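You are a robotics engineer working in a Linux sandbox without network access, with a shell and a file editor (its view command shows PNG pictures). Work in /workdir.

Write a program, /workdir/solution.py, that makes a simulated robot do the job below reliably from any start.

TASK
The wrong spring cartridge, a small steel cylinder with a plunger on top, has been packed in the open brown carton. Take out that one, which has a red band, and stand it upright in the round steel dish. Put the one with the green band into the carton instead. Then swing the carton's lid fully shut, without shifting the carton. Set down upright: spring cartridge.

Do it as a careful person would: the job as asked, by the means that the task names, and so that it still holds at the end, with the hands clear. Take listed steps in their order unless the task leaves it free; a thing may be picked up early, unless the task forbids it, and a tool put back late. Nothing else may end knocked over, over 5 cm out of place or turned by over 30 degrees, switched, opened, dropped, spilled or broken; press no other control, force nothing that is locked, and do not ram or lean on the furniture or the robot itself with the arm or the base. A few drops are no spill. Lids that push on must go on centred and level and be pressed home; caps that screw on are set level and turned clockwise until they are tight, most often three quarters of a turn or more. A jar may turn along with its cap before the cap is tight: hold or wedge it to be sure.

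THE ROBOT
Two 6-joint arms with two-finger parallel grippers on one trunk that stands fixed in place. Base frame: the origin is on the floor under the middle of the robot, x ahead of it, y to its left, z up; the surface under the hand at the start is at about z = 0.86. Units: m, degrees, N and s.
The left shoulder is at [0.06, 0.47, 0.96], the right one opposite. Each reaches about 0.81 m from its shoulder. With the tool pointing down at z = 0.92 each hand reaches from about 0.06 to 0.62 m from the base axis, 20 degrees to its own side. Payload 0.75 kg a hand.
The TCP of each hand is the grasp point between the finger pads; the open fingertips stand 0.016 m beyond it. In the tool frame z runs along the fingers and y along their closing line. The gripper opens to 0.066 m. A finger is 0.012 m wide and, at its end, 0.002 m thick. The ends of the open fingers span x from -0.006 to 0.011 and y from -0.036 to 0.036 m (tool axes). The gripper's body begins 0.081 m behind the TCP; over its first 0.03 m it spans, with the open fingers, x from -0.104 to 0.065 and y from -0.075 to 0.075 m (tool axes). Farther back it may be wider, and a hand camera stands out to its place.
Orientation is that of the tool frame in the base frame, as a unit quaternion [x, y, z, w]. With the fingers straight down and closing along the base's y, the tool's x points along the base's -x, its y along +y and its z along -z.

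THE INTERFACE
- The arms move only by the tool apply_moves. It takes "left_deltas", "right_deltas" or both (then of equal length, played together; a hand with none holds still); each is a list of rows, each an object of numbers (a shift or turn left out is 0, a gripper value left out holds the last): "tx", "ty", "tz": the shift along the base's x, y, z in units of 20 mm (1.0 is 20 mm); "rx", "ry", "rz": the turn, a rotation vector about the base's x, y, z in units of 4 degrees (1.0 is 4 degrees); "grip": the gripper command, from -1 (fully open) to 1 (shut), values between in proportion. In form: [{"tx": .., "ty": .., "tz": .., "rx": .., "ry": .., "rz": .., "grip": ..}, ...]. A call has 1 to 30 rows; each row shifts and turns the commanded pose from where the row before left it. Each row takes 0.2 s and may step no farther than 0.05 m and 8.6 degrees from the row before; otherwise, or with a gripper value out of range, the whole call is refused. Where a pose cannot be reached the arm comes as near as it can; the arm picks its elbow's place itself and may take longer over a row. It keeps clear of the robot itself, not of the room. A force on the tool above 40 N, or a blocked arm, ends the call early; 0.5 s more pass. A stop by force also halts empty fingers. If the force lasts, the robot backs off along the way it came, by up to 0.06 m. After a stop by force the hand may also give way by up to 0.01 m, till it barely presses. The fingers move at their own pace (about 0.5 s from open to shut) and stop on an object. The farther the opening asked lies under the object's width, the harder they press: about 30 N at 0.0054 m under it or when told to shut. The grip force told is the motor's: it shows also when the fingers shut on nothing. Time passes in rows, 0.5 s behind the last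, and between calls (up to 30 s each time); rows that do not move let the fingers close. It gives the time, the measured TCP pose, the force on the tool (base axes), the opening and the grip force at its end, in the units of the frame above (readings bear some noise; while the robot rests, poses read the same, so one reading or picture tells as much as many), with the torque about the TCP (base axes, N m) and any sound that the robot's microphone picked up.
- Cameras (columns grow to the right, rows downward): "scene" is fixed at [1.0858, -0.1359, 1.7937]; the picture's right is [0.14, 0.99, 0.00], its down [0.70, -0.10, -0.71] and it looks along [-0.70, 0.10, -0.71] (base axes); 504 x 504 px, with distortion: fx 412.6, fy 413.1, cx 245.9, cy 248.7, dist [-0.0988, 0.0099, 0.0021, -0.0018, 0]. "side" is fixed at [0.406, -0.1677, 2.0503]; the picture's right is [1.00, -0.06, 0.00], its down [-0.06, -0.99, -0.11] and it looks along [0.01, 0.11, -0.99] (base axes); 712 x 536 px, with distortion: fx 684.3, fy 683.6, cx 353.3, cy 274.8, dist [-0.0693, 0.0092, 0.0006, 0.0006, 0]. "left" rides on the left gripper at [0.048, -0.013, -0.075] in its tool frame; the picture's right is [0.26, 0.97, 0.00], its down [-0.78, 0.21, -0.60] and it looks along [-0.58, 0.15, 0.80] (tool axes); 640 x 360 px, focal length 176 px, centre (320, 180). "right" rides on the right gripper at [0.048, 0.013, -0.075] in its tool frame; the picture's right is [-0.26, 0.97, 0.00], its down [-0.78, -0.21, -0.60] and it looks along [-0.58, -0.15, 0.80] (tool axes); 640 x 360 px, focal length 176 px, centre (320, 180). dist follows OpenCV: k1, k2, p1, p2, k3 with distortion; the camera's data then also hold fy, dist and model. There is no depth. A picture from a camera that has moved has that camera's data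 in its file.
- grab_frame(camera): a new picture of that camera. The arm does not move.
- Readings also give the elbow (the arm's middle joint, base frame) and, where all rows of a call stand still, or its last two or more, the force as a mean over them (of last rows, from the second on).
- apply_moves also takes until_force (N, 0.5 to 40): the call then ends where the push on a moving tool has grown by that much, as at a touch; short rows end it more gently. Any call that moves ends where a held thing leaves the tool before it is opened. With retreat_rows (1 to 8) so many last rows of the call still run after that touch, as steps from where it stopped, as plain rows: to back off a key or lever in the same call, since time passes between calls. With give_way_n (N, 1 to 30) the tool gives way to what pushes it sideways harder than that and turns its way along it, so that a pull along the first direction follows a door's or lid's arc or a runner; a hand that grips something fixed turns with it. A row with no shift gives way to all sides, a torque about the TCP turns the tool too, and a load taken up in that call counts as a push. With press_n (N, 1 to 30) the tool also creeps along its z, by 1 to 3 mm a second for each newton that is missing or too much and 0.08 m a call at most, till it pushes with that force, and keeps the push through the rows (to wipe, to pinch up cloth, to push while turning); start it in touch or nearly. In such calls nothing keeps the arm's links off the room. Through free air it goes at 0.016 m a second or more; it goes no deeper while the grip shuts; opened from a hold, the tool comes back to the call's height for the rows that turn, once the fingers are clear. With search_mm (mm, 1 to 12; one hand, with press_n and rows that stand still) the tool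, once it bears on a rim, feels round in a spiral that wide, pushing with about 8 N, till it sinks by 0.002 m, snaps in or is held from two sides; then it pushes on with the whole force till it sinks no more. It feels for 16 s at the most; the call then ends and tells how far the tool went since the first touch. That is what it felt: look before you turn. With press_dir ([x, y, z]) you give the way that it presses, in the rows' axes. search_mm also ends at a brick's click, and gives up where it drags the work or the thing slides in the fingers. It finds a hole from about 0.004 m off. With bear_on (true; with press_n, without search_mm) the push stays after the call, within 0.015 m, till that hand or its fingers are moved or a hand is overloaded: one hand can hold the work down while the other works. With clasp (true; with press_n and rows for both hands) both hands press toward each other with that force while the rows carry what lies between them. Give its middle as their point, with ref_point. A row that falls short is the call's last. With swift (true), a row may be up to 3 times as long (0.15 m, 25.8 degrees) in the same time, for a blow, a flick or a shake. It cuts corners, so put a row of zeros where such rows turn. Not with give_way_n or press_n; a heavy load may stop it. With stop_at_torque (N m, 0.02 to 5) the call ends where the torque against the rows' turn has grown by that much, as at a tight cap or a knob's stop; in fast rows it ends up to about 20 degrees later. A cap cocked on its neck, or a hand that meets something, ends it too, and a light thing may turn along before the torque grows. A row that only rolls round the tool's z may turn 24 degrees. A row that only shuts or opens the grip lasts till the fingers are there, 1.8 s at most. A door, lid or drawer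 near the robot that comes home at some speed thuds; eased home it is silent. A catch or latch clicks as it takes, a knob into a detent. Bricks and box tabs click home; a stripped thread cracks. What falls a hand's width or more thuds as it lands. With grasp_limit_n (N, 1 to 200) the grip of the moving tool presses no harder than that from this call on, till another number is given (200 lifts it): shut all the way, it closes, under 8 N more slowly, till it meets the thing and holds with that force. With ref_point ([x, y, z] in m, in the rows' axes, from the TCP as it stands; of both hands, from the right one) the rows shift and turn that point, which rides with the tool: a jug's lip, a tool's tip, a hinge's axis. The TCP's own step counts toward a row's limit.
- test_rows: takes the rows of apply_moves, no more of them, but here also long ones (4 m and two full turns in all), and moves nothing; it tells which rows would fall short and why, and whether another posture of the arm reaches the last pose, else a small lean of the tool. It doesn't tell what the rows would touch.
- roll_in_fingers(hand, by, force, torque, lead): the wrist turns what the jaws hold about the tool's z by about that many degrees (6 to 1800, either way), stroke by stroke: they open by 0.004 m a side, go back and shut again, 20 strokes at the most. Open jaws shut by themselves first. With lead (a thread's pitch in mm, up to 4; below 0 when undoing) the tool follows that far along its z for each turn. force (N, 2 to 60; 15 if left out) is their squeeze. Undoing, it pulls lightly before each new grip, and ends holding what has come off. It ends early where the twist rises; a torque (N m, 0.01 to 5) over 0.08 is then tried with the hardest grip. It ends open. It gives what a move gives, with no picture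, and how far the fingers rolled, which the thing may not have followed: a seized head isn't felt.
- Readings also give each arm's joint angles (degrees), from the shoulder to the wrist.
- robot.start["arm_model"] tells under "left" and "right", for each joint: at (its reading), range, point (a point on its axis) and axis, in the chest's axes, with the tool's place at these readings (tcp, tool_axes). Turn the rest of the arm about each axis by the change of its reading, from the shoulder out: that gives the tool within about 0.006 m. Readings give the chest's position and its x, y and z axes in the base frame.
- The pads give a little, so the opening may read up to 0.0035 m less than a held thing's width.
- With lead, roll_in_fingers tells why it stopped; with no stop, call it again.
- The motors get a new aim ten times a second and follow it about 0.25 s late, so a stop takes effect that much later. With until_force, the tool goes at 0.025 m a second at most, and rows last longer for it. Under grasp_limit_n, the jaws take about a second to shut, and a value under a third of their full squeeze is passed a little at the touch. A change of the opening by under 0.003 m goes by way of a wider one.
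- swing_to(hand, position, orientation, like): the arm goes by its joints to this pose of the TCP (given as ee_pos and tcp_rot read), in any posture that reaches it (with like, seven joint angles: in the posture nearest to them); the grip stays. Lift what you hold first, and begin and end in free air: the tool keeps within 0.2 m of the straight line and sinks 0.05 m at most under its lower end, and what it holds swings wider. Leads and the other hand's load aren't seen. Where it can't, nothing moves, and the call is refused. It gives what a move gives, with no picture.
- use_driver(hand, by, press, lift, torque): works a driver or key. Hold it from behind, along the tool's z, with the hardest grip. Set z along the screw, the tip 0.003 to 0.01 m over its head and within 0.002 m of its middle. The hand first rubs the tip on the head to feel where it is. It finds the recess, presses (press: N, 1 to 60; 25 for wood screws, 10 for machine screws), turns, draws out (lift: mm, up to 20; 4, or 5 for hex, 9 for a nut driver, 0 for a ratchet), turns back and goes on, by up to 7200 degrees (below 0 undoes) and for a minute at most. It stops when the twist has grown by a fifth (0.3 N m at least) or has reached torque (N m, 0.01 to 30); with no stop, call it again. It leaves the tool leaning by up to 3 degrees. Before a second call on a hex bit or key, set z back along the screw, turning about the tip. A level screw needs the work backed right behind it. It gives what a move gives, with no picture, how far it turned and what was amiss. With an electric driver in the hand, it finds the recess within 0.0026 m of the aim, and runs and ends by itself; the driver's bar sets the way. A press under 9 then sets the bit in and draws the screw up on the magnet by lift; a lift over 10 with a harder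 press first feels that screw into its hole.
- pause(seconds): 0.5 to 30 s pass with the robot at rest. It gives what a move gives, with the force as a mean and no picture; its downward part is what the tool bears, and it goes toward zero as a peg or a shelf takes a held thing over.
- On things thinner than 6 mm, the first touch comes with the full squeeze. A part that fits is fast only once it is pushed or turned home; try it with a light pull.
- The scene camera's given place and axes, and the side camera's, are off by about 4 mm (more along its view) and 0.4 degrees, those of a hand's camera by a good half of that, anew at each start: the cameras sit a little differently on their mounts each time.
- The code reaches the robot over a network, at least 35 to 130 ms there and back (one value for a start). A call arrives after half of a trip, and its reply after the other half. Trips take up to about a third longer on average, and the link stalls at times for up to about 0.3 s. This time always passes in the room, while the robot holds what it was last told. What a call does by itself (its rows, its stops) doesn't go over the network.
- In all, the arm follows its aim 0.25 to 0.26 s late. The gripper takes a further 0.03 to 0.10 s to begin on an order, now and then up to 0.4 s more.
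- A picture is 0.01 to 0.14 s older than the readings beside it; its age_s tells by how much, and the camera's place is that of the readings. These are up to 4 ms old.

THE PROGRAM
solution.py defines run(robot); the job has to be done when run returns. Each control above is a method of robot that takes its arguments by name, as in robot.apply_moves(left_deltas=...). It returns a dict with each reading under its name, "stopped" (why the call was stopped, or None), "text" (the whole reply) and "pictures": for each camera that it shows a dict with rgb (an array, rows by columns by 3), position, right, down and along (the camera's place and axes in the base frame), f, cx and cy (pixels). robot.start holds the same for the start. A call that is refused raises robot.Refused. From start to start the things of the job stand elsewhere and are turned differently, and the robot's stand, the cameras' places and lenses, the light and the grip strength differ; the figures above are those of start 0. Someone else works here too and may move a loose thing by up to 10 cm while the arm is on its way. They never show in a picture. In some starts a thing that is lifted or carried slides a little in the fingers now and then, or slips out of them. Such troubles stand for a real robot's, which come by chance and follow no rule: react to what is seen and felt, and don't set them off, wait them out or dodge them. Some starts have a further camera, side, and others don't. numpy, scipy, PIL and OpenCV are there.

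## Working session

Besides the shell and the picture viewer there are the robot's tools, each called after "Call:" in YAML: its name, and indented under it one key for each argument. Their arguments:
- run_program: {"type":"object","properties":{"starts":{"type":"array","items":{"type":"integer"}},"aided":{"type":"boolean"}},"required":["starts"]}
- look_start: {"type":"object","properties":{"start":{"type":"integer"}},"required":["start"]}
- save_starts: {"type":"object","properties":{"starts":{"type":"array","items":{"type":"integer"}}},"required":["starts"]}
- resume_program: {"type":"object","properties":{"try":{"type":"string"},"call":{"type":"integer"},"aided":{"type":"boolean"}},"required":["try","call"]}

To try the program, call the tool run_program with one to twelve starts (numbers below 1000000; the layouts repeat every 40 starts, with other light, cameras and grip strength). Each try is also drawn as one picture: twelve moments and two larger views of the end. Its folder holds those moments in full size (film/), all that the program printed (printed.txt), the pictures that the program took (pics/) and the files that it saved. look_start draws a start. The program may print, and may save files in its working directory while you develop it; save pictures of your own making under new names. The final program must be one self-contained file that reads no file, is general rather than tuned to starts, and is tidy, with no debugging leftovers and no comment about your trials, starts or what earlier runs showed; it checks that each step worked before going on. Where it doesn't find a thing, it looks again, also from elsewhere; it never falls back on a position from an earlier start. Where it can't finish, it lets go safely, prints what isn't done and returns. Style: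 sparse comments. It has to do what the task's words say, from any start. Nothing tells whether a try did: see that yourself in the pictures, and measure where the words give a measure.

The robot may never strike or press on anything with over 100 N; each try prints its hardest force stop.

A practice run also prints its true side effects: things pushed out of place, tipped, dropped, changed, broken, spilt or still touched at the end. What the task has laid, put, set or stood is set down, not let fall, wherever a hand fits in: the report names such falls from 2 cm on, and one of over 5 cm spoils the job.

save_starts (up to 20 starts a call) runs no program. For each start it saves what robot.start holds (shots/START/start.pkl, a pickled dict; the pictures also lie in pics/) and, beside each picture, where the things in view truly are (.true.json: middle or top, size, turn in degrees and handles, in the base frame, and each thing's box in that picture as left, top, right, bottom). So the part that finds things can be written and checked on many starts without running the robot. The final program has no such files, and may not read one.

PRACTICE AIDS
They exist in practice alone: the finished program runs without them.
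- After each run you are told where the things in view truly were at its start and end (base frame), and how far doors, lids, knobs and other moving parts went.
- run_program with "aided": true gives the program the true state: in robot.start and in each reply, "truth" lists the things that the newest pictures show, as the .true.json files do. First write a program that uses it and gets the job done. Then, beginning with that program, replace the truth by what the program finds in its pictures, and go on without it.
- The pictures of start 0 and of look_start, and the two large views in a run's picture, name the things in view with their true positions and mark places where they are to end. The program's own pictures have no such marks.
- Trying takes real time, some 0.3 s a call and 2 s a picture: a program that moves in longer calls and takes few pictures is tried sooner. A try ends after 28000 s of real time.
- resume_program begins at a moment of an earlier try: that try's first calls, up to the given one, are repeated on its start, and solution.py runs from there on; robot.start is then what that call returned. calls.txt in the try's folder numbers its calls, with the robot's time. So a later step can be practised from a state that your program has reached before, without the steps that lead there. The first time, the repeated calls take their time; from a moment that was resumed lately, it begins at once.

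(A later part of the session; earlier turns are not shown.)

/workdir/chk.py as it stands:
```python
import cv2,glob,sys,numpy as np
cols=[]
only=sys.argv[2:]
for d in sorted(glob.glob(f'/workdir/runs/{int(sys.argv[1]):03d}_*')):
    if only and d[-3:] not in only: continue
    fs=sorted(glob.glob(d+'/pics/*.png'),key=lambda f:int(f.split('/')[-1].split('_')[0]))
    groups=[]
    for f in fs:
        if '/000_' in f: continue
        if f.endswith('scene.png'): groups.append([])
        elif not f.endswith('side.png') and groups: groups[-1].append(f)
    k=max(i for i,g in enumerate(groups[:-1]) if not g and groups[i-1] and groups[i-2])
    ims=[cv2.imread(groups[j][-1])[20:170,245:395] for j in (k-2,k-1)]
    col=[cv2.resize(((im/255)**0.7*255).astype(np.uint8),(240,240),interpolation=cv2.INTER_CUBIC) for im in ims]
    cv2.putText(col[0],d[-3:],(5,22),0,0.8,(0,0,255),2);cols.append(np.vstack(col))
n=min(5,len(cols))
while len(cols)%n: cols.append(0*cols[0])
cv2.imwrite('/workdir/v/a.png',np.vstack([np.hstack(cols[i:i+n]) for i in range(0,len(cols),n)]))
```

Call:
run_program:
  starts: [740,741,742,743,744,745,746,747,748,749]

```text
start 740: the program ran to its end; ended at 261 s after 171 calls; force stops 0; side effects: none; picture: runs/066_start740/film.png
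truly, at the start (base frame, m): spring cartridge middle [0.45, -0.049, 0.876], turned -90.0 degrees; dish top [0.395, -0.351, 0.874], turned 162.0 degrees; spring cartridge middle [0.232, -0.312, 0.873], turned -59.0 degrees; parts carton middle [0.45, -0.05, 0.916], turned 0.0 degrees; carton lid middle [0.45, 0.061, 1.054], turned to 110.1 degrees (shut 0.0, open 175.0); cartridge plunger middle [0.232, -0.312, 0.892], slid to -0.0 (shut 0.0, open 0.009); steel parts dish middle [0.395, -0.351, 0.881], turned 162.0 degrees; tare key middle [0.52, 0.446, 0.888], slid to -0.0 (shut 0.0, open 0.002); sample key middle [0.52, 0.42, 0.888], slid to -0.0 (shut 0.0, open 0.002); gauge zero key middle [0.579, 0.285, 0.985], slid to -0.0 (shut 0.0, open 0.002); gauge spindle middle [0.589, 0.285, 0.998], slid to -0.0 (shut 0.0, open 0.03); tester power switch middle [0.528, 0.62, 0.895], turned to -35.0 degrees (shut -35.0, open 35.0); lifting lever middle [0.579, 0.221, 1.044], turned to 0.0 degrees (shut 0.0, open 30.0); counting scale middle [0.61, 0.47, 0.886], turned -90.0 degrees; carton tuck flap middle [0.45, 0.077, 1.128], turned to -4.0 degrees (shut -4.0, open 35.0); bagged timing belt middle [0.62, -0.43, 0.865], turned 16.0 degrees
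truly, at the end (base frame, m): spring cartridge middle [0.394, -0.349, 0.887], turned -86.0 degrees; dish top [0.395, -0.351, 0.874], turned 162.0 degrees; parts carton middle [0.45, -0.05, 0.916], turned 0.0 degrees; carton lid middle [0.45, -0.051, 0.972], turned to -0.0 degrees (shut 0.0, open 175.0); cartridge plunger middle [0.394, -0.349, 0.906], slid to -0.0 (shut 0.0, open 0.009); steel parts dish middle [0.395, -0.351, 0.881], turned 162.0 degrees; tare key middle [0.52, 0.446, 0.888], slid to -0.0 (shut 0.0, open 0.002); sample key middle [0.52, 0.42, 0.888], slid to -0.0 (shut 0.0, open 0.002); gauge zero key middle [0.579, 0.285, 0.985], slid to -0.0 (shut 0.0, open 0.002); tester power switch middle [0.528, 0.62, 0.895], turned to -35.0 degrees (shut -35.0, open 35.0); gauge spindle middle [0.589, 0.285, 0.998], slid to -0.0 (shut 0.0, open 0.03); lifting lever middle [0.579, 0.221, 1.044], turned to 0.0 degrees (shut 0.0, open 30.0); counting scale middle [0.61, 0.47, 0.886], turned -90.0 degrees; bagged timing belt middle [0.62, -0.43, 0.865], turned 16.0 degrees; height gauge middle [0.615, 0.285, 0.967], turned -90.0 degrees; bagged timing belt middle [0.616, -0.358, 0.867], turned -11.0 degrees
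truly, parts that move: carton lid turns from 0 (shut) to 175 (open) degrees: 110.1 at the start, -0 to 110.2 on the way, -0 at the end; cartridge plunger slides from 0 (shut) to 9 (open) mm: -0 at the start, -0 to -0 on the way, -0 at the end; tare key slides from 0 (shut) to 2 (open) mm: -0 at the start, -0 to -0 on the way, -0 at the end; sample key slides from 0 (shut) to 2 (open) mm: -0 at the start, -0 to -0 on the way, -0 at the end; gauge zero key slides from 0 (shut) to 2 (open) mm: -0 at the start, -0 to -0 on the way, -0 at the end; gauge spindle slides from 0 (shut) to 30 (open) mm: -0 at the start, -0 to -0 on the way, -0 at the end; tester power switch turns from -35 (shut) to 35 (open) degrees: -35 at the start, -35 to -35 on the way, -35 at the end; lifting lever turns from 0 (shut) to 30 (open) degrees: 0 at the start, 0 to 0 on the way, 0 at the end
Done.

start 741: the program ran to its end; ended at 254 s after 162 calls; force stops 0; side effects: none; picture: runs/066_start741/film.png
truly, at the start (base frame, m): spring cartridge middle [0.45, -0.049, 0.876], turned -90.0 degrees; dish top [0.432, -0.384, 0.874], turned -157.0 degrees; spring cartridge middle [0.343, -0.252, 0.873], turned 151.0 degrees; parts carton middle [0.45, -0.05, 0.916], turned 0.0 degrees; carton lid middle [0.45, 0.061, 1.054], turned to 110.1 degrees (shut 0.0, open 175.0); steel parts dish middle [0.432, -0.384, 0.881], turned -157.0 degrees; cartridge plunger middle [0.343, -0.252, 0.892], slid to -0.0 (shut 0.0, open 0.009); tare key middle [0.52, 0.446, 0.888], slid to -0.0 (shut 0.0, open 0.002); sample key middle [0.52, 0.42, 0.888], slid to -0.0 (shut 0.0, open 0.002); gauge zero key middle [0.579, 0.285, 0.985], slid to -0.0 (shut 0.0, open 0.002);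 gauge spindle middle [0.589, 0.285, 0.998], slid to -0.0 (shut 0.0, open 0.03); tester power switch middle [0.528, 0.62, 0.895], turned to -35.0 degrees (shut -35.0, open 35.0); lifting lever middle [0.579, 0.221, 1.044], turned to 0.0 degrees (shut 0.0, open 30.0); counting scale middle [0.61, 0.47, 0.886], turned -90.0 degrees; carton tuck flap middle [0.45, 0.077, 1.128], turned to -4.0 degrees (shut -4.0, open 35.0); bagged timing belt middle [0.62, -0.43, 0.865], turned 16.0 degrees
truly, at the end (base frame, m): spring cartridge middle [0.432, -0.384, 0.887], turned -87.0 degrees; dish top [0.432, -0.384, 0.874], turned -157.0 degrees; parts carton middle [0.45, -0.05, 0.916], turned 0.0 degrees; carton lid middle [0.45, -0.051, 0.972], turned to -0.0 degrees (shut 0.0, open 175.0); cartridge plunger middle [0.432, -0.384, 0.906], slid to -0.0 (shut 0.0, open 0.009); steel parts dish middle [0.432, -0.384, 0.881], turned -157.0 degrees; tare key middle [0.52, 0.446, 0.888], slid to -0.0 (shut 0.0, open 0.002); sample key middle [0.52, 0.42, 0.888], slid to -0.0 (shut 0.0, open 0.002); gauge zero key middle [0.579, 0.285, 0.985], slid to -0.0 (shut 0.0, open 0.002); gauge spindle middle [0.589, 0.285, 0.998], slid to -0.0 (shut 0.0, open 0.03); tester power switch middle [0.528, 0.62, 0.895], turned to -35.0 degrees (shut -35.0, open 35.0); lifting lever middle [0.579, 0.221, 1.044], turned to 0.0 degrees (shut 0.0, open 30.0); counting scale middle [0.61, 0.47, 0.886], turned -90.0 degrees; bagged timing belt middle [0.62, -0.43, 0.865], turned 16.0 degrees; height gauge middle [0.615, 0.285, 0.967], turned -90.0 degrees; bagged timing belt middle [0.616, -0.358, 0.867], turned -11.0 degrees
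truly, parts that move: carton lid turns from 0 (shut) to 175 (open) degrees: 110.1 at the start, -0 to 110.1 on the way, -0 at the end; cartridge plunger slides from 0 (shut) to 9 (open) mm: -0 at the start, -0 to -0 on the way, -0 at the end; tare key slides from 0 (shut) to 2 (open) mm: -0 at the start, -0 to -0 on the way, -0 at the end; sample key slides from 0 (shut) to 2 (open) mm: -0 at the start, -0 to -0 on the way, -0 at the end; gauge zero key slides from 0 (shut) to 2 (open) mm: -0 at the start, -0 to -0 on the way, -0 at the end; gauge spindle slides from 0 (shut) to 30 (open) mm: -0 at the start, -0 to -0 on the way, -0 at the end; tester power switch turns from -35 (shut) to 35 (open) degrees: -35 at the start, -35 to -35 on the way, -35 at the end; lifting lever turns from 0 (shut) to 30 (open) degrees: 0 at the start, 0 to 0 on the way, 0 at the end
Done.

start 742: the program ran to its end; ended at 262 s after 177 calls; force stops 0; side effects: none; picture: runs/066_start742/film.png
truly, at the start (base frame, m): spring cartridge middle [0.45, -0.049, 0.876], turned -90.0 degrees; dish top [0.457, -0.309, 0.874], turned -108.0 degrees; spring cartridge middle [0.24, -0.264, 0.873], turned -44.0 degrees; parts carton middle [0.45, -0.05, 0.916], turned 0.0 degrees; carton lid middle [0.45, 0.061, 1.054], turned to 110.1 degrees (shut 0.0, open 175.0); cartridge plunger middle [0.24, -0.264, 0.892], slid to -0.0 (shut 0.0, open 0.009); tare key middle [0.52, 0.446, 0.888], slid to -0.0 (shut 0.0, open 0.002); sample key middle [0.52, 0.42, 0.888], slid to -0.0 (shut 0.0, open 0.002); steel parts dish middle [0.457, -0.309, 0.881], turned -108.0 degrees; gauge zero key middle [0.579, 0.285, 0.985], slid to -0.0 (shut 0.0, open 0.002); gauge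 spindle middle [0.589, 0.285, 0.998], slid to -0.0 (shut 0.0, open 0.03); tester power switch middle [0.528, 0.62, 0.895], turned to -35.0 degrees (shut -35.0, open 35.0); lifting lever middle [0.579, 0.221, 1.044], turned to 0.0 degrees (shut 0.0, open 30.0); counting scale middle [0.61, 0.47, 0.886], turned -90.0 degrees; carton tuck flap middle [0.45, 0.077, 1.128], turned to -4.0 degrees (shut -4.0, open 35.0); bagged timing belt middle [0.62, -0.43, 0.865], turned 16.0 degrees
truly, at the end (base frame, m): spring cartridge middle [0.458, -0.31, 0.887], turned -90.0 degrees; dish top [0.457, -0.309, 0.874], turned -108.0 degrees; parts carton middle [0.45, -0.05, 0.916], turned 0.0 degrees; carton lid middle [0.45, -0.051, 0.972], turned to -0.0 degrees (shut 0.0, open 175.0); cartridge plunger middle [0.458, -0.31, 0.906], slid to -0.0 (shut 0.0, open 0.009); tare key middle [0.52, 0.446, 0.888], slid to -0.0 (shut 0.0, open 0.002); sample key middle [0.52, 0.42, 0.888], slid to -0.0 (shut 0.0, open 0.002); steel parts dish middle [0.457, -0.309, 0.881], turned -108.0 degrees; gauge zero key middle [0.579, 0.285, 0.985], slid to -0.0 (shut 0.0, open 0.002); gauge spindle middle [0.589, 0.285, 0.998], slid to -0.0 (shut 0.0, open 0.03); tester power switch middle [0.528, 0.62, 0.895], turned to -35.0 degrees (shut -35.0, open 35.0); lifting lever middle [0.579, 0.221, 1.044], turned to 0.0 degrees (shut 0.0, open 30.0); counting scale middle [0.61, 0.47, 0.886], turned -90.0 degrees; bagged timing belt middle [0.62, -0.43, 0.865], turned 16.0 degrees; bagged timing belt middle [0.616, -0.358, 0.867], turned -11.0 degrees; bagged timing belt middle [0.627, -0.558, 0.865], turned 6.0 degrees
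truly, parts that move: carton lid turns from 0 (shut) to 175 (open) degrees: 110.1 at the start, -0 to 110.2 on the way, -0 at the end; cartridge plunger slides from 0 (shut) to 9 (open) mm: -0 at the start, -0 to -0 on the way, -0 at the end; tare key slides from 0 (shut) to 2 (open) mm: -0 at the start, -0 to -0 on the way, -0 at the end; sample key slides from 0 (shut) to 2 (open) mm: -0 at the start, -0 to -0 on the way, -0 at the end; gauge zero key slides from 0 (shut) to 2 (open) mm: -0 at the start, -0 to -0 on the way, -0 at the end; gauge spindle slides from 0 (shut) to 30 (open) mm: -0 at the start, -0 to -0 on the way, -0 at the end; tester power switch turns from -35 (shut) to 35 (open) degrees: -35 at the start, -35 to -35 on the way, -35 at the end; lifting lever turns from 0 (shut) to 30 (open) degrees: 0 at the start, 0 to 0 on the way, 0 at the end
Trying again: the cartridge is out of sight.
Done.

start 743: the program ran to its end; ended at 249 s after 161 calls; force stops 0; side effects: none; picture: runs/066_start743/film.png
truly, at the start (base frame, m): spring cartridge middle [0.45, -0.049, 0.876], turned -90.0 degrees; dish top [0.476, -0.34, 0.874], turned -96.0 degrees; spring cartridge middle [0.326, -0.347, 0.873], turned 100.0 degrees; parts carton middle [0.45, -0.05, 0.916], turned 0.0 degrees; carton lid middle [0.45, 0.061, 1.054], turned to 110.1 degrees (shut 0.0, open 175.0); cartridge plunger middle [0.326, -0.347, 0.892], slid to -0.0 (shut 0.0, open 0.009); sample key middle [0.52, 0.42, 0.888], slid to -0.0 (shut 0.0, open 0.002); steel parts dish middle [0.476, -0.34, 0.881], turned -96.0 degrees; gauge spindle middle [0.589, 0.285, 0.998], slid to -0.0 (shut 0.0, open 0.03); tester power switch middle [0.528, 0.62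, 0.895], turned to -35.0 degrees (shut -35.0, open 35.0); lifting lever middle [0.579, 0.221, 1.044], turned to 0.0 degrees (shut 0.0, open 30.0); counting scale middle [0.61, 0.47, 0.886], turned -90.0 degrees; carton tuck flap middle [0.45, 0.077, 1.128], turned to -4.0 degrees (shut -4.0, open 35.0); bagged timing belt middle [0.62, -0.43, 0.865], turned 16.0 degrees; height gauge middle [0.615, 0.285, 0.967], turned -90.0 degrees; bagged timing belt middle [0.616, -0.358, 0.867], turned -11.0 degrees
truly, at the end (base frame, m): spring cartridge middle [0.476, -0.339, 0.887], turned -93.0 degrees; dish top [0.476, -0.34, 0.874], turned -96.0 degrees; parts carton middle [0.45, -0.05, 0.916], turned 0.0 degrees; carton lid middle [0.45, -0.051, 0.972], turned to -0.0 degrees (shut 0.0, open 175.0); cartridge plunger middle [0.476, -0.339, 0.906], slid to -0.0 (shut 0.0, open 0.009); sample key middle [0.52, 0.42, 0.888], slid to -0.0 (shut 0.0, open 0.002); steel parts dish middle [0.476, -0.34, 0.881], turned -96.0 degrees; gauge spindle middle [0.589, 0.285, 0.998], slid to -0.0 (shut 0.0, open 0.03); tester power switch middle [0.528, 0.62, 0.895], turned to -35.0 degrees (shut -35.0, open 35.0); lifting lever middle [0.579, 0.221, 1.044], turned to 0.0 degrees (shut 0.0, open 30.0); counting scale middle [0.61, 0.47, 0.886], turned -90.0 degrees; bagged timing belt middle [0.62, -0.43, 0.865], turned 16.0 degrees; height gauge middle [0.615, 0.285, 0.967], turned -90.0 degrees; bagged timing belt middle [0.616, -0.358, 0.867], turned -11.0 degrees; bagged timing belt middle [0.627, -0.558, 0.865], turned 6.0 degrees
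truly, parts that move: carton lid turns from 0 (shut) to 175 (open) degrees: 110.1 at the start, -0 to 110.2 on the way, -0 at the end; cartridge plunger slides from 0 (shut) to 9 (open) mm: -0 at the start, -0 to -0 on the way, -0 at the end; sample key slides from 0 (shut) to 2 (open) mm: -0 at the start, -0 to -0 on the way, -0 at the end; gauge spindle slides from 0 (shut) to 30 (open) mm: -0 at the start, -0 to -0 on the way, -0 at the end; tester power switch turns from -35 (shut) to 35 (open) degrees: -35 at the start, -35 to -35 on the way, -35 at the end; lifting lever turns from 0 (shut) to 30 (open) degrees: 0 at the start, 0 to 0 on the way, 0 at the end; carton tuck flap turns from -4 (shut) to 35 (open) degrees: -4 at the start, -4 to 0.7 on the way, -0.6 at the end; bagged adjusting bolt top turns from 0 (shut) to 70 (open) degrees: 0.3 at the start, 0.3 to 0.3 on the way, 0.3 at the end
Done.

start 744: the program ran to its end; ended at 256 s after 163 calls; force stops 0; side effects: none; picture: runs/066_start744/film.png
truly, at the start (base frame, m): spring cartridge middle [0.45, -0.099, 0.876], turned -90.0 degrees; dish top [0.471, -0.337, 0.874], turned -83.0 degrees; spring cartridge middle [0.336, -0.228, 0.873], turned 141.0 degrees; parts carton middle [0.45, -0.1, 0.916], turned 0.0 degrees; carton lid middle [0.45, 0.011, 1.054], turned to 110.1 degrees (shut 0.0, open 175.0); tare key middle [0.52, 0.396, 0.888], slid to -0.0 (shut 0.0, open 0.002); steel parts dish middle [0.471, -0.337, 0.881], turned -83.0 degrees; cartridge plunger middle [0.336, -0.228, 0.892], slid to -0.0 (shut 0.0, open 0.009); tester power switch middle [0.528, 0.57, 0.895], turned to -35.0 degrees (shut -35.0, open 35.0); sample key middle [0.52, 0.37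, 0.888], slid to -0.0 (shut 0.0, open 0.002); gauge zero key middle [0.579, 0.235, 0.985], slid to -0.0 (shut 0.0, open 0.002); gauge spindle middle [0.589, 0.235, 0.998], slid to -0.0 (shut 0.0, open 0.03); counting scale middle [0.61, 0.42, 0.886], turned -90.0 degrees; lifting lever middle [0.579, 0.171, 1.044], turned to 0.0 degrees (shut 0.0, open 30.0); sensor tester middle [0.61, 0.62, 0.9], turned -90.0 degrees; bagged timing belt middle [0.62, -0.48, 0.865], turned 16.0 degrees
truly, at the end (base frame, m): spring cartridge middle [0.471, -0.334, 0.887], turned -85.0 degrees; dish top [0.471, -0.337, 0.874], turned -83.0 degrees; parts carton middle [0.45, -0.1, 0.916], turned 0.0 degrees; carton lid middle [0.45, -0.101, 0.972], turned to -0.0 degrees (shut 0.0, open 175.0); cartridge plunger middle [0.471, -0.334, 0.906], slid to -0.0 (shut 0.0, open 0.009); tare key middle [0.52, 0.396, 0.888], slid to -0.0 (shut 0.0, open 0.002); steel parts dish middle [0.471, -0.337, 0.881], turned -83.0 degrees; tester power switch middle [0.528, 0.57, 0.895], turned to -35.0 degrees (shut -35.0, open 35.0); sample key middle [0.52, 0.37, 0.888], slid to -0.0 (shut 0.0, open 0.002); gauge zero key middle [0.579, 0.235, 0.985], slid to -0.0 (shut 0.0, open 0.002); gauge spindle middle [0.589, 0.235, 0.998], slid to -0.0 (shut 0.0, open 0.03); counting scale middle [0.61, 0.42, 0.886], turned -90.0 degrees; lifting lever middle [0.579, 0.171, 1.044], turned to 0.0 degrees (shut 0.0, open 30.0); sensor tester middle [0.61, 0.62, 0.9], turned -90.0 degrees; bagged timing belt middle [0.62, -0.48, 0.865], turned 16.0 degrees; bagged timing belt middle [0.616, -0.408, 0.867], turned -11.0 degrees
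truly, parts that move: carton lid turns from 0 (shut) to 175 (open) degrees: 110.1 at the start, -0 to 110.2 on the way, -0 at the end; tare key slides from 0 (shut) to 2 (open) mm: -0 at the start, -0 to -0 on the way, -0 at the end; cartridge plunger slides from 0 (shut) to 9 (open) mm: -0 at the start, -0 to -0 on the way, -0 at the end; tester power switch turns from -35 (shut) to 35 (open) degrees: -35 at the start, -35 to -35 on the way, -35 at the end; sample key slides from 0 (shut) to 2 (open) mm: -0 at the start, -0 to -0 on the way, -0 at the end; gauge zero key slides from 0 (shut) to 2 (open) mm: -0 at the start, -0 to -0 on the way, -0 at the end; gauge spindle slides from 0 (shut) to 30 (open) mm: -0 at the start, -0 to -0 on the way, -0 at the end; lifting lever turns from 0 (shut) to 30 (open) degrees: 0 at the start, 0 to 0 on the way, 0 at the end
Done.

start 745: the program ran to its end; ended at 247 s after 171 calls; force stops 0; side effects: none; picture: runs/066_start745/film.png
truly, at the start (base frame, m): spring cartridge middle [0.45, -0.049, 0.876], turned -90.0 degrees; dish top [0.393, -0.369, 0.874], turned 164.0 degrees; spring cartridge middle [0.318, -0.189, 0.873], turned 28.0 degrees; parts carton middle [0.45, -0.05, 0.916], turned 0.0 degrees; carton lid middle [0.45, 0.061, 1.054], turned to 110.1 degrees (shut 0.0, open 175.0); steel parts dish middle [0.393, -0.369, 0.881], turned 164.0 degrees; tare key middle [0.52, 0.446, 0.888], slid to -0.0 (shut 0.0, open 0.002); sample key middle [0.52, 0.42, 0.888], slid to -0.0 (shut 0.0, open 0.002); gauge spindle middle [0.589, 0.285, 0.998], slid to -0.0 (shut 0.0, open 0.03); tester power switch middle [0.528, 0.62, 0.895], turned to -35.0 degrees (shut -35.0, open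 35.0); cartridge plunger middle [0.318, -0.189, 0.892], slid to -0.0 (shut 0.0, open 0.009); lifting lever middle [0.579, 0.221, 1.044], turned to 0.0 degrees (shut 0.0, open 30.0); counting scale middle [0.61, 0.47, 0.886], turned -90.0 degrees; carton tuck flap middle [0.45, 0.077, 1.128], turned to -4.0 degrees (shut -4.0, open 35.0); bagged timing belt middle [0.62, -0.43, 0.865], turned 16.0 degrees; height gauge middle [0.615, 0.285, 0.967], turned -90.0 degrees
truly, at the end (base frame, m): spring cartridge middle [0.394, -0.37, 0.887], turned -88.0 degrees; dish top [0.393, -0.369, 0.874], turned 164.0 degrees; parts carton middle [0.449, -0.049, 0.916], turned 0.0 degrees; carton lid middle [0.449, -0.05, 0.972], turned to -0.0 degrees (shut 0.0, open 175.0); cartridge plunger middle [0.394, -0.37, 0.906], slid to -0.0 (shut 0.0, open 0.009); steel parts dish middle [0.393, -0.369, 0.881], turned 164.0 degrees; tare key middle [0.52, 0.446, 0.888], slid to -0.0 (shut 0.0, open 0.002); sample key middle [0.52, 0.42, 0.888], slid to -0.0 (shut 0.0, open 0.002); gauge spindle middle [0.589, 0.285, 0.998], slid to -0.0 (shut 0.0, open 0.03); tester power switch middle [0.528, 0.62, 0.895], turned to -35.0 degrees (shut -35.0, open 35.0); lifting lever middle [0.579, 0.221, 1.044], turned to 0.0 degrees (shut 0.0, open 30.0); counting scale middle [0.61, 0.47, 0.886], turned -90.0 degrees; bagged timing belt middle [0.62, -0.43, 0.865], turned 16.0 degrees; height gauge middle [0.615, 0.285, 0.967], turned -90.0 degrees; bagged timing belt middle [0.616, -0.358, 0.867], turned -11.0 degrees; bagged timing belt middle [0.627, -0.558, 0.865], turned 6.0 degrees
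truly, parts that move: carton lid turns from 0 (shut) to 175 (open) degrees: 110.1 at the start, -0 to 110.2 on the way, -0 at the end; tare key slides from 0 (shut) to 2 (open) mm: -0 at the start, -0 to -0 on the way, -0 at the end; sample key slides from 0 (shut) to 2 (open) mm: -0 at the start, -0 to -0 on the way, -0 at the end; gauge spindle slides from 0 (shut) to 30 (open) mm: -0 at the start, -0 to -0 on the way, -0 at the end; tester power switch turns from -35 (shut) to 35 (open) degrees: -35 at the start, -35 to -35 on the way, -35 at the end; cartridge plunger slides from 0 (shut) to 9 (open) mm: -0 at the start, -0 to -0 on the way, -0 at the end; lifting lever turns from 0 (shut) to 30 (open) degrees: 0 at the start, 0 to 0 on the way, 0 at the end; carton tuck flap turns from -4 (shut) to 35 (open) degrees: -4 at the start, -4 to 0.1 on the way, 0.1 at the end
Done.

start 746: the program ran to its end; ended at 281 s after 192 calls; force stops 0; side effects: none; picture: runs/066_start746/film.png
truly, at the start (base frame, m): spring cartridge middle [0.5, -0.099, 0.876], turned -90.0 degrees; dish top [0.506, -0.372, 0.874], turned -95.0 degrees; spring cartridge middle [0.39, -0.331, 0.873], turned 79.0 degrees; parts carton middle [0.5, -0.1, 0.916], turned 0.0 degrees; carton lid middle [0.5, 0.011, 1.054], turned to 110.1 degrees (shut 0.0, open 175.0); cartridge plunger middle [0.39, -0.331, 0.892], slid to -0.0 (shut 0.0, open 0.009); steel parts dish middle [0.506, -0.372, 0.881], turned -95.0 degrees; tare key middle [0.57, 0.396, 0.888], slid to -0.0 (shut 0.0, open 0.002); tester power switch middle [0.578, 0.57, 0.895], turned to -35.0 degrees (shut -35.0, open 35.0); sample key middle [0.57, 0.37, 0.888], slid to -0.0 (shut 0.0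, open 0.002); gauge spindle middle [0.639, 0.235, 0.998], slid to -0.0 (shut 0.0, open 0.03)
truly, at the end (base frame, m): spring cartridge middle [0.497, -0.368, 0.887], turned -82.0 degrees; dish top [0.506, -0.372, 0.874], turned -95.0 degrees; parts carton middle [0.5, -0.099, 0.916], turned 0.0 degrees; carton lid middle [0.5, -0.1, 0.972], turned to -0.0 degrees (shut 0.0, open 175.0); cartridge plunger middle [0.497, -0.368, 0.906], slid to -0.0 (shut 0.0, open 0.009); steel parts dish middle [0.506, -0.372, 0.881], turned -95.0 degrees; tare key middle [0.57, 0.396, 0.888], slid to -0.0 (shut 0.0, open 0.002); tester power switch middle [0.578, 0.57, 0.895], turned to -35.0 degrees (shut -35.0, open 35.0); sample key middle [0.57, 0.37, 0.888], slid to -0.0 (shut 0.0, open 0.002); gauge spindle middle [0.639, 0.235, 0.998], slid to -0.0 (shut 0.0, open 0.03)
truly, parts that move: carton lid turns from 0 (shut) to 175 (open) degrees: 110.1 at the start, -0 to 110.2 on the way, -0 at the end; cartridge plunger slides from 0 (shut) to 9 (open) mm: -0 at the start, -0 to -0 on the way, -0 at the end; tare key slides from 0 (shut) to 2 (open) mm: -0 at the start, -0 to -0 on the way, -0 at the end; tester power switch turns from -35 (shut) to 35 (open) degrees: -35 at the start, -35 to -35 on the way, -35 at the end; sample key slides from 0 (shut) to 2 (open) mm: -0 at the start, -0 to -0 on the way, -0 at the end; gauge spindle slides from 0 (shut) to 30 (open) mm: -0 at the start, -0 to -0 on the way, -0 at the end; carton tuck flap turns from -4 (shut) to 35 (open) degrees: -4 at the start, -4 to 0.9 on the way, -0.6 at the end; lifting lever turns from 0 (shut) to 30 (open) degrees: 0 at the start, 0 to 0 on the way, 0 at the end
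Trying again: the cartridge is out of sight.
Done.

start 747: the program ran to its end; ended at 277 s after 190 calls; force stops 3, the hardest at 40 N; side effects: none; picture: runs/066_start747/film.png
truly, at the start (base frame, m): spring cartridge middle [0.45, 0.001, 0.876], turned -90.0 degrees; dish top [0.44, -0.276, 0.874], turned -21.0 degrees; spring cartridge middle [0.315, -0.268, 0.873], turned 170.0 degrees; parts carton middle [0.45, 0.0, 0.916], turned 0.0 degrees; carton lid middle [0.45, 0.111, 1.054], turned to 110.1 degrees (shut 0.0, open 175.0); cartridge plunger middle [0.315, -0.268, 0.892], slid to -0.0 (shut 0.0, open 0.009); sample key middle [0.52, 0.47, 0.888], slid to -0.0 (shut 0.0, open 0.002); tare key middle [0.52, 0.496, 0.888], slid to -0.0 (shut 0.0, open 0.002); gauge zero key middle [0.579, 0.335, 0.985], slid to -0.0 (shut 0.0, open 0.002); gauge spindle middle [0.589, 0.335, 0.998], slid to -0.0 (shut 0.0, open 0.03); lifting lever middle [0.579, 0.271, 1.044], turned to 0.0 degrees (shut 0.0, open 30.0); steel parts dish middle [0.44, -0.276, 0.881], turned -21.0 degrees; carton tuck flap middle [0.45, 0.127, 1.128], turned to -4.0 degrees (shut -4.0, open 35.0); tester power switch middle [0.528, 0.67, 0.895], turned to -35.0 degrees (shut -35.0, open 35.0); counting scale middle [0.61, 0.52, 0.886], turned -90.0 degrees; height gauge middle [0.615, 0.335, 0.967], turned -90.0 degrees
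truly, at the end (base frame, m): spring cartridge middle [0.44, -0.276, 0.887], turned -93.0 degrees; dish top [0.44, -0.276, 0.874], turned -21.0 degrees; parts carton middle [0.45, 0.0, 0.916], turned 0.0 degrees; carton lid middle [0.45, -0.001, 0.972], turned to -0.0 degrees (shut 0.0, open 175.0); cartridge plunger middle [0.44, -0.276, 0.906], slid to -0.0 (shut 0.0, open 0.009); sample key middle [0.52, 0.47, 0.888], slid to -0.0 (shut 0.0, open 0.002); tare key middle [0.52, 0.496, 0.888], slid to -0.0 (shut 0.0, open 0.002); gauge zero key middle [0.579, 0.335, 0.985], slid to -0.0 (shut 0.0, open 0.002); gauge spindle middle [0.589, 0.335, 0.998], slid to -0.0 (shut 0.0, open 0.03); lifting lever middle [0.579, 0.271, 1.044], turned to 0.0 degrees (shut 0.0, open 30.0); steel parts dish middle [0.44, -0.276, 0.881], turned -21.0 degrees; tester power switch middle [0.528, 0.67, 0.895], turned to -35.0 degrees (shut -35.0, open 35.0); counting scale middle [0.61, 0.52, 0.886], turned -90.0 degrees; height gauge middle [0.615, 0.335, 0.967], turned -90.0 degrees; bagged timing belt middle [0.627, -0.508, 0.865], turned 6.0 degrees; bagged timing belt middle [0.62, -0.38, 0.865], turned 16.0 degrees
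truly, parts that move: carton lid turns from 0 (shut) to 175 (open) degrees: 110.1 at the start, -0 to 110.2 on the way, -0 at the end; cartridge plunger slides from 0 (shut) to 9 (open) mm: -0 at the start, -0 to -0 on the way, -0 at the end; sample key slides from 0 (shut) to 2 (open) mm: -0 at the start, -0 to -0 on the way, -0 at the end; tare key slides from 0 (shut) to 2 (open) mm: -0 at the start, -0 to -0 on the way, -0 at the end; gauge zero key slides from 0 (shut) to 2 (open) mm: -0 at the start, -0 to -0 on the way, -0 at the end; gauge spindle slides from 0 (shut) to 30 (open) mm: -0 at the start, -0 to -0 on the way, -0 at the end; lifting lever turns from 0 (shut) to 30 (open) degrees: 0 at the start, 0 to 0 on the way, 0 at the end; carton tuck flap turns from -4 (shut) to 35 (open) degrees: -4 at the start, -4 to 0.8 on the way, -0.6 at the end
Trying again: stopped in row 3 (right hand): the force on the tool passed its limit at 40 N (the readings are from after the stop); the commanded pose is now the measured one.
Trying again: stopped in row 3 (right hand): the force on the tool passed its limit at 40 N (the readings are from after the stop); the commanded pose is now the measured one.
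Trying again: stopped in row 3 (right hand): the force on the tool passed its limit at 40 N (the readings are from after the stop); the commanded pose is now the measured one.
Done.

start 748: the program ran to its end; ended at 247 s after 161 calls; force stops 0; side effects: none; picture: runs/066_start748/film.png
truly, at the start (base frame, m): spring cartridge middle [0.45, -0.049, 0.876], turned -90.0 degrees; dish top [0.419, -0.305, 0.874], turned -75.0 degrees; spring cartridge middle [0.245, -0.216, 0.873], turned -124.0 degrees; parts carton middle [0.45, -0.05, 0.916], turned 0.0 degrees; carton lid middle [0.45, 0.061, 1.054], turned to 110.1 degrees (shut 0.0, open 175.0); tare key middle [0.52, 0.446, 0.888], slid to -0.0 (shut 0.0, open 0.002); steel parts dish middle [0.419, -0.305, 0.881], turned -75.0 degrees; sample key middle [0.52, 0.42, 0.888], slid to -0.0 (shut 0.0, open 0.002); cartridge plunger middle [0.245, -0.216, 0.892], slid to -0.0 (shut 0.0, open 0.009); tester power switch middle [0.528, 0.62, 0.895], turned to -35.0 degrees (shut -35.0, open 35.0); gauge spindle middle [0.589, 0.285, 0.998], slid to -0.0 (shut 0.0, open 0.03); lifting lever middle [0.579, 0.221, 1.044], turned to 0.0 degrees (shut 0.0, open 30.0); counting scale middle [0.61, 0.47, 0.886], turned -90.0 degrees; carton tuck flap middle [0.45, 0.077, 1.128], turned to -4.0 degrees (shut -4.0, open 35.0); bagged timing belt middle [0.62, -0.43, 0.865], turned 16.0 degrees; height gauge middle [0.615, 0.285, 0.967], turned -90.0 degrees
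truly, at the end (base frame, m): spring cartridge middle [0.42, -0.304, 0.887], turned -89.0 degrees; dish top [0.419, -0.305, 0.874], turned -75.0 degrees; parts carton middle [0.45, -0.05, 0.916], turned 0.0 degrees; carton lid middle [0.45, -0.051, 0.972], turned to -0.0 degrees (shut 0.0, open 175.0); cartridge plunger middle [0.42, -0.304, 0.906], slid to -0.0 (shut 0.0, open 0.009); tare key middle [0.52, 0.446, 0.888], slid to -0.0 (shut 0.0, open 0.002); sample key middle [0.52, 0.42, 0.888], slid to -0.0 (shut 0.0, open 0.002); steel parts dish middle [0.419, -0.305, 0.881], turned -75.0 degrees; tester power switch middle [0.528, 0.62, 0.895], turned to -35.0 degrees (shut -35.0, open 35.0); gauge spindle middle [0.589, 0.285, 0.998], slid to -0.0 (shut 0.0, open 0.03); lifting lever middle [0.579, 0.221, 1.044], turned to 0.0 degrees (shut 0.0, open 30.0); counting scale middle [0.61, 0.47, 0.886], turned -90.0 degrees; bagged timing belt middle [0.62, -0.43, 0.865], turned 16.0 degrees; height gauge middle [0.615, 0.285, 0.967], turned -90.0 degrees; sensor tester middle [0.61, 0.67, 0.9], turned -90.0 degrees
truly, parts that move: carton lid turns from 0 (shut) to 175 (open) degrees: 110.1 at the start, -0 to 110.2 on the way, -0 at the end; tare key slides from 0 (shut) to 2 (open) mm: -0 at the start, -0 to -0 on the way, -0 at the end; sample key slides from 0 (shut) to 2 (open) mm: -0 at the start, -0 to -0 on the way, -0 at the end; cartridge plunger slides from 0 (shut) to 9 (open) mm: -0 at the start, -0 to -0 on the way, -0 at the end; tester power switch turns from -35 (shut) to 35 (open) degrees: -35 at the start, -35 to -35 on the way, -35 at the end; gauge spindle slides from 0 (shut) to 30 (open) mm: -0 at the start, -0 to -0 on the way, -0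 at the end; lifting lever turns from 0 (shut) to 30 (open) degrees: 0 at the start, 0 to 0 on the way, 0 at the end; carton tuck flap turns from -4 (shut) to 35 (open) degrees: -4 at the start, -4 to 0.7 on the way, -0.6 at the end
Done.

start 749: the program ran to its end; ended at 255 s after 174 calls; force stops 0; side effects: none; picture: runs/066_start749/film.png
truly, at the start (base frame, m): spring cartridge middle [0.45, -0.049, 0.876], turned -90.0 degrees; dish top [0.398, -0.344, 0.874], turned -161.0 degrees; spring cartridge middle [0.301, -0.164, 0.873], turned -103.0 degrees; parts carton middle [0.45, -0.05, 0.916], turned 0.0 degrees; carton lid middle [0.45, 0.061, 1.054], turned to 110.1 degrees (shut 0.0, open 175.0); steel parts dish middle [0.398, -0.344, 0.881], turned -161.0 degrees; tare key middle [0.52, 0.446, 0.888], slid to -0.0 (shut 0.0, open 0.002); sample key middle [0.52, 0.42, 0.888], slid to -0.0 (shut 0.0, open 0.002); gauge zero key middle [0.579, 0.285, 0.985], slid to -0.0 (shut 0.0, open 0.002); gauge spindle middle [0.589, 0.285, 0.998], slid to -0.0 (shut 0.0, open 0.03); tester power switch middle [0.528, 0.62, 0.895], turned to -35.0 degrees (shut -35.0, open 35.0); lifting lever middle [0.579, 0.221, 1.044], turned to 0.0 degrees (shut 0.0, open 30.0); test key middle [0.535, 0.654, 0.894], slid to -0.0 (shut 0.0, open 0.002); cartridge plunger middle [0.301, -0.164, 0.892], slid to -0.0 (shut 0.0, open 0.009); counting scale middle [0.61, 0.47, 0.886], turned -90.0 degrees; carton tuck flap middle [0.45, 0.077, 1.128], turned to -4.0 degrees (shut -4.0, open 35.0)
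truly, at the end (base frame, m): spring cartridge middle [0.398, -0.343, 0.887], turned -93.0 degrees; dish top [0.398, -0.344, 0.874], turned -161.0 degrees; parts carton middle [0.45, -0.05, 0.916], turned 0.0 degrees; carton lid middle [0.45, -0.051, 0.972], turned to -0.0 degrees (shut 0.0, open 175.0); cartridge plunger middle [0.398, -0.343, 0.906], slid to -0.0 (shut 0.0, open 0.009); steel parts dish middle [0.398, -0.344, 0.881], turned -161.0 degrees; tare key middle [0.52, 0.446, 0.888], slid to -0.0 (shut 0.0, open 0.002); sample key middle [0.52, 0.42, 0.888], slid to -0.0 (shut 0.0, open 0.002); gauge zero key middle [0.579, 0.285, 0.985], slid to -0.0 (shut 0.0, open 0.002); gauge spindle middle [0.589, 0.285, 0.998], slid to -0.0 (shut 0.0, open 0.03); tester power switch middle [0.528, 0.62, 0.895], turned to -35.0 degrees (shut -35.0, open 35.0); lifting lever middle [0.579, 0.221, 1.044], turned to 0.0 degrees (shut 0.0, open 30.0); test key middle [0.535, 0.654, 0.894], slid to -0.0 (shut 0.0, open 0.002); counting scale middle [0.61, 0.47, 0.886], turned -90.0 degrees; bagged timing belt middle [0.62, -0.43, 0.865], turned 16.0 degrees; bagged timing belt middle [0.616, -0.358, 0.867], turned -11.0 degrees
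truly, parts that move: carton lid turns from 0 (shut) to 175 (open) degrees: 110.1 at the start, -0 to 110.2 on the way, -0 at the end; tare key slides from 0 (shut) to 2 (open) mm: -0 at the start, -0 to -0 on the way, -0 at the end; sample key slides from 0 (shut) to 2 (open) mm: -0 at the start, -0 to -0 on the way, -0 at the end; gauge zero key slides from 0 (shut) to 2 (open) mm: -0 at the start, -0 to -0 on the way, -0 at the end; gauge spindle slides from 0 (shut) to 30 (open) mm: -0 at the start, -0 to -0 on the way, -0 at the end; tester power switch turns from -35 (shut) to 35 (open) degrees: -35 at the start, -35 to -35 on the way, -35 at the end; lifting lever turns from 0 (shut) to 30 (open) degrees: 0 at the start, 0 to 0 on the way, 0 at the end; test key slides from 0 (shut) to 2 (open) mm: -0 at the start, -0 to -0 on the way, -0 at the end
Done.
```

```bash
cd /workdir && cmp solution.py old/solution_v38_final.py && echo same && python chk.py 66 && ls v/a.png
```

```text
same
v/a.png
```

View /workdir/v/a.png

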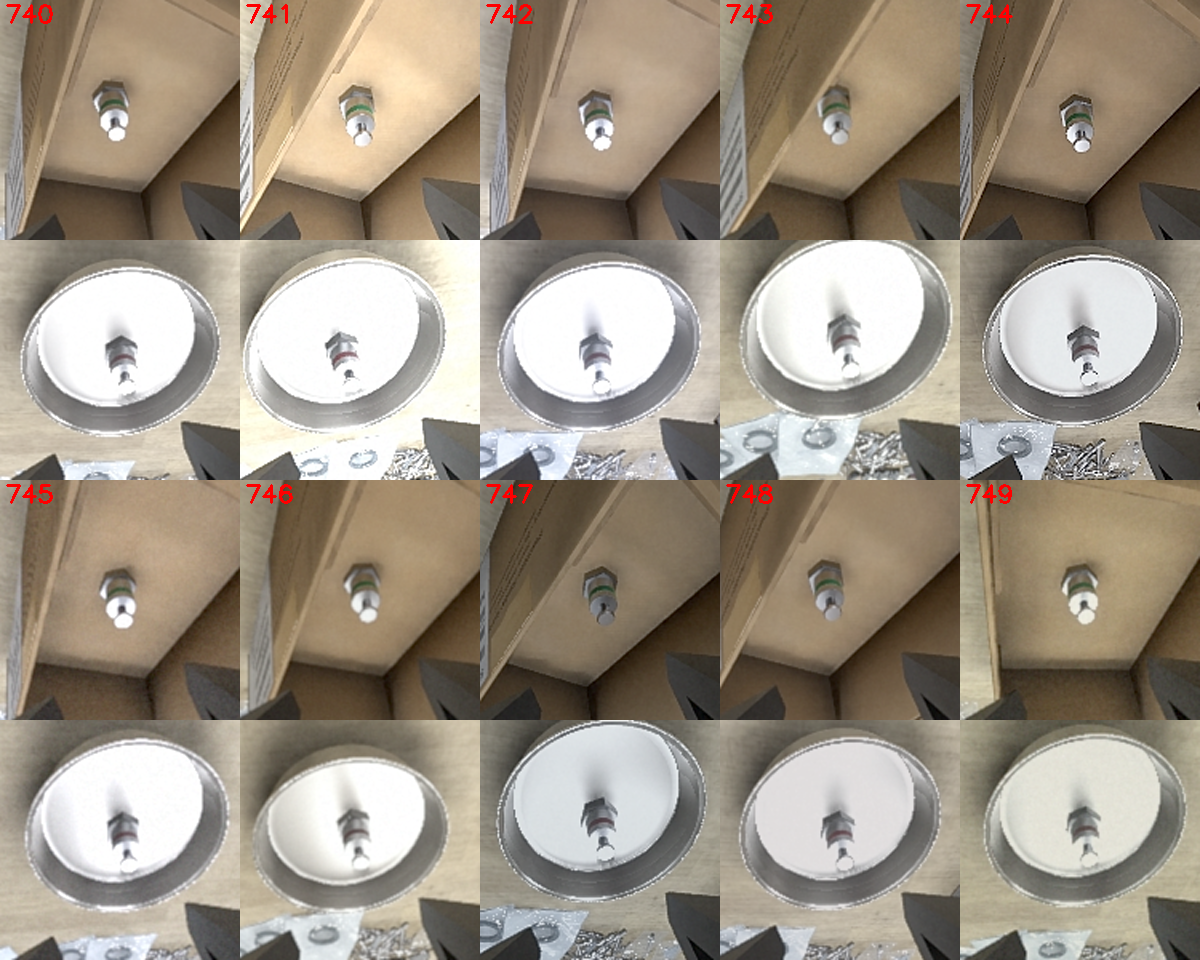

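```bash
cd /workdir && cat chk.py && cat build.sh && ls; ls -d */066* 2>/dev/null; wc -l solution.py
```

```text
import cv2,glob,sys,numpy as np
cols=[]
only=sys.argv[2:]
for d in sorted(glob.glob(f'/workdir/runs/{int(sys.argv[1]):03d}_*')):
    if only and d[-3:] not in only: continue
    fs=sorted(glob.glob(d+'/pics/*.png'),key=lambda f:int(f.split('/')[-1].split('_')[0]))
    groups=[]
    for f in fs:
        if '/000_' in f: continue
        if f.endswith('scene.png'): groups.append([])
        elif not f.endswith('side.png') and groups: groups[-1].append(f)
    k=max(i for i,g in enumerate(groups[:-1]) if not g and groups[i-1] and groups[i-2])
    ims=[cv2.imread(groups[j][-1])[20:170,245:395] for j in (k-2,k-1)]
    col=[cv2.resize(((im/255)**0.7*255).astype(np.uint8),(240,240),interpolation=cv2.INTER_CUBIC) for im in ims]
    cv2.putText(col[0],d[-3:],(5,22),0,0.8,(0,0,255),2);cols.append(np.vstack(col))
n=min(5,len(cols))
while len(cols)%n: cols.append(0*cols[0])
cv2.imwrite('/workdir/v/a.png',np.vstack([np.hstack(cols[i:i+n]) for i in range(0,len(cols),n)]))
#!/bin/bash
cd /workdir; cat src/a_base.py src/b_see.py src/b2_things.py src/b3_cart.py src/c_plan.py src/d_arm.py src/e_job.py > solution.py
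[ "$1" = final ] || cat src/x_debug.py >> solution.py
python -m py_compile solution.py
__pycache__
br.py
build.sh
cam.py
chk.py
common.py
crop.py
ed.py
geo.py
grip.py
head.py
mh.py
mont.py
ms.pkl
mv.py
o1
o2
old
pics
rp.py
runs
shots
solution.py
src
start0
summ.py
t_5.py
t_620.py
t_674.py
t_725.py
t_725b.py
t_725c.py
t_725d.py
t_737.py
t_737b.py
t_737c.py
t_all.py
t_b5.py
t_bare.py
t_blob.py
t_c.py
t_cal.py
t_ch.py
t_cling.py
t_corner.py
t_cov.py
t_cov2.py
t_cov3.py
t_dish.py
t_disp.py
t_f.py
t_feas.py
t_fg.py
t_fg2.py
t_fg3.py
t_fg4.py
t_fit.py
t_fr.py
t_glob.py
t_hand.py
t_hd.py
t_last.py
t_lay.py
t_ld.py
t_lid.py
t_lid2.py
t_lidchk.py
t_ls.py
t_m.py
t_m620.py
t_map.py
t_map2.py
t_map3.py
t_mc.py
t_mc2.py
t_ms.py
t_ms2.py
t_nom.py
t_ov.py
t_plan.py
t_rank.py
t_rt.py
t_show.py
t_sl2.py
t_sl3.py
t_slip.py
t_span.py
t_tw.py
t_vp.py
t_when.py
t_wide.py
t_wide2.py
t_z.py
t_z2.py
v
vw.py
z.py
runs/066_start740
runs/066_start741
runs/066_start742
runs/066_start743
runs/066_start744
runs/066_start745
runs/066_start746
runs/066_start747
runs/066_start748
runs/066_start749
1378 solution.py
```

Call:
run_program:
  starts: [737]

```text
start 737: the program ran to its end; ended at 311 s after 215 calls; force stops 0; side effects: none; picture: runs/067_start737/film.png
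truly, at the start (base frame, m): spring cartridge middle [0.45, -0.049, 0.876], turned -90.0 degrees; dish top [0.45, -0.322, 0.874], turned -77.0 degrees; spring cartridge middle [0.318, -0.313, 0.873], turned -55.0 degrees; parts carton middle [0.45, -0.05, 0.916], turned 0.0 degrees; carton lid middle [0.45, 0.061, 1.054], turned to 110.1 degrees (shut 0.0, open 175.0); cartridge plunger middle [0.318, -0.313, 0.892], slid to -0.0 (shut 0.0, open 0.009); tare key middle [0.52, 0.446, 0.888], slid to -0.0 (shut 0.0, open 0.002); sample key middle [0.52, 0.42, 0.888], slid to -0.0 (shut 0.0, open 0.002); steel parts dish middle [0.45, -0.322, 0.881], turned -77.0 degrees; tester power switch middle [0.528, 0.62, 0.895], turned to -35.0 degrees (shut -35.0, open 35.0); gauge spindle middle [0.589, 0.285, 0.998], slid to -0.0 (shut 0.0, open 0.03); lifting lever middle [0.579, 0.221, 1.044], turned to 0.0 degrees (shut 0.0, open 30.0); counting scale middle [0.61, 0.47, 0.886], turned -90.0 degrees; carton tuck flap middle [0.45, 0.077, 1.128], turned to -4.0 degrees (shut -4.0, open 35.0); bagged timing belt middle [0.62, -0.43, 0.865], turned 16.0 degrees; height gauge middle [0.615, 0.285, 0.967], turned -90.0 degrees
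truly, at the end (base frame, m): spring cartridge middle [0.45, -0.311, 0.887], turned -120.0 degrees; dish top [0.45, -0.322, 0.874], turned -77.0 degrees; parts carton middle [0.45, -0.05, 0.916], turned 0.0 degrees; carton lid middle [0.45, -0.051, 0.972], turned to -0.0 degrees (shut 0.0, open 175.0); cartridge plunger middle [0.45, -0.311, 0.906], slid to -0.0 (shut 0.0, open 0.009); steel parts dish middle [0.45, -0.322, 0.881], turned -77.0 degrees; tare key middle [0.52, 0.446, 0.888], slid to -0.0 (shut 0.0, open 0.002); sample key middle [0.52, 0.42, 0.888], slid to -0.0 (shut 0.0, open 0.002); tester power switch middle [0.528, 0.62, 0.895], turned to -35.0 degrees (shut -35.0, open 35.0); gauge spindle middle [0.589, 0.285, 0.998], slid to -0.0 (shut 0.0, open 0.03); lifting lever middle [0.579, 0.221, 1.044], turned to 0.0 degrees (shut 0.0, open 30.0); counting scale middle [0.61, 0.47, 0.886], turned -90.0 degrees; bagged timing belt middle [0.62, -0.43, 0.865], turned 16.0 degrees; bagged timing belt middle [0.616, -0.358, 0.867], turned -11.0 degrees; bagged timing belt middle [0.627, -0.558, 0.865], turned 6.0 degrees; height gauge middle [0.615, 0.285, 0.967], turned -90.0 degrees
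truly, parts that move: carton lid turns from 0 (shut) to 175 (open) degrees: 110.1 at the start, -0 to 110.2 on the way, -0 at the end; cartridge plunger slides from 0 (shut) to 9 (open) mm: -0 at the start, -0 to -0 on the way, -0 at the end; tare key slides from 0 (shut) to 2 (open) mm: -0 at the start, -0 to -0 on the way, -0 at the end; sample key slides from 0 (shut) to 2 (open) mm: -0 at the start, -0 to -0 on the way, -0 at the end; tester power switch turns from -35 (shut) to 35 (open) degrees: -35 at the start, -35 to -35 on the way, -35 at the end; gauge spindle slides from 0 (shut) to 30 (open) mm: -0 at the start, -0 to -0 on the way, -0 at the end; lifting lever turns from 0 (shut) to 30 (open) degrees: 0 at the start, 0 to 0 on the way, 0 at the end; carton tuck flap turns from -4 (shut) to 35 (open) degrees: -4 at the start, -4 to 0.8 on the way, -0.6 at the end
Trying again: the cartridge is out of sight.
Done.
```

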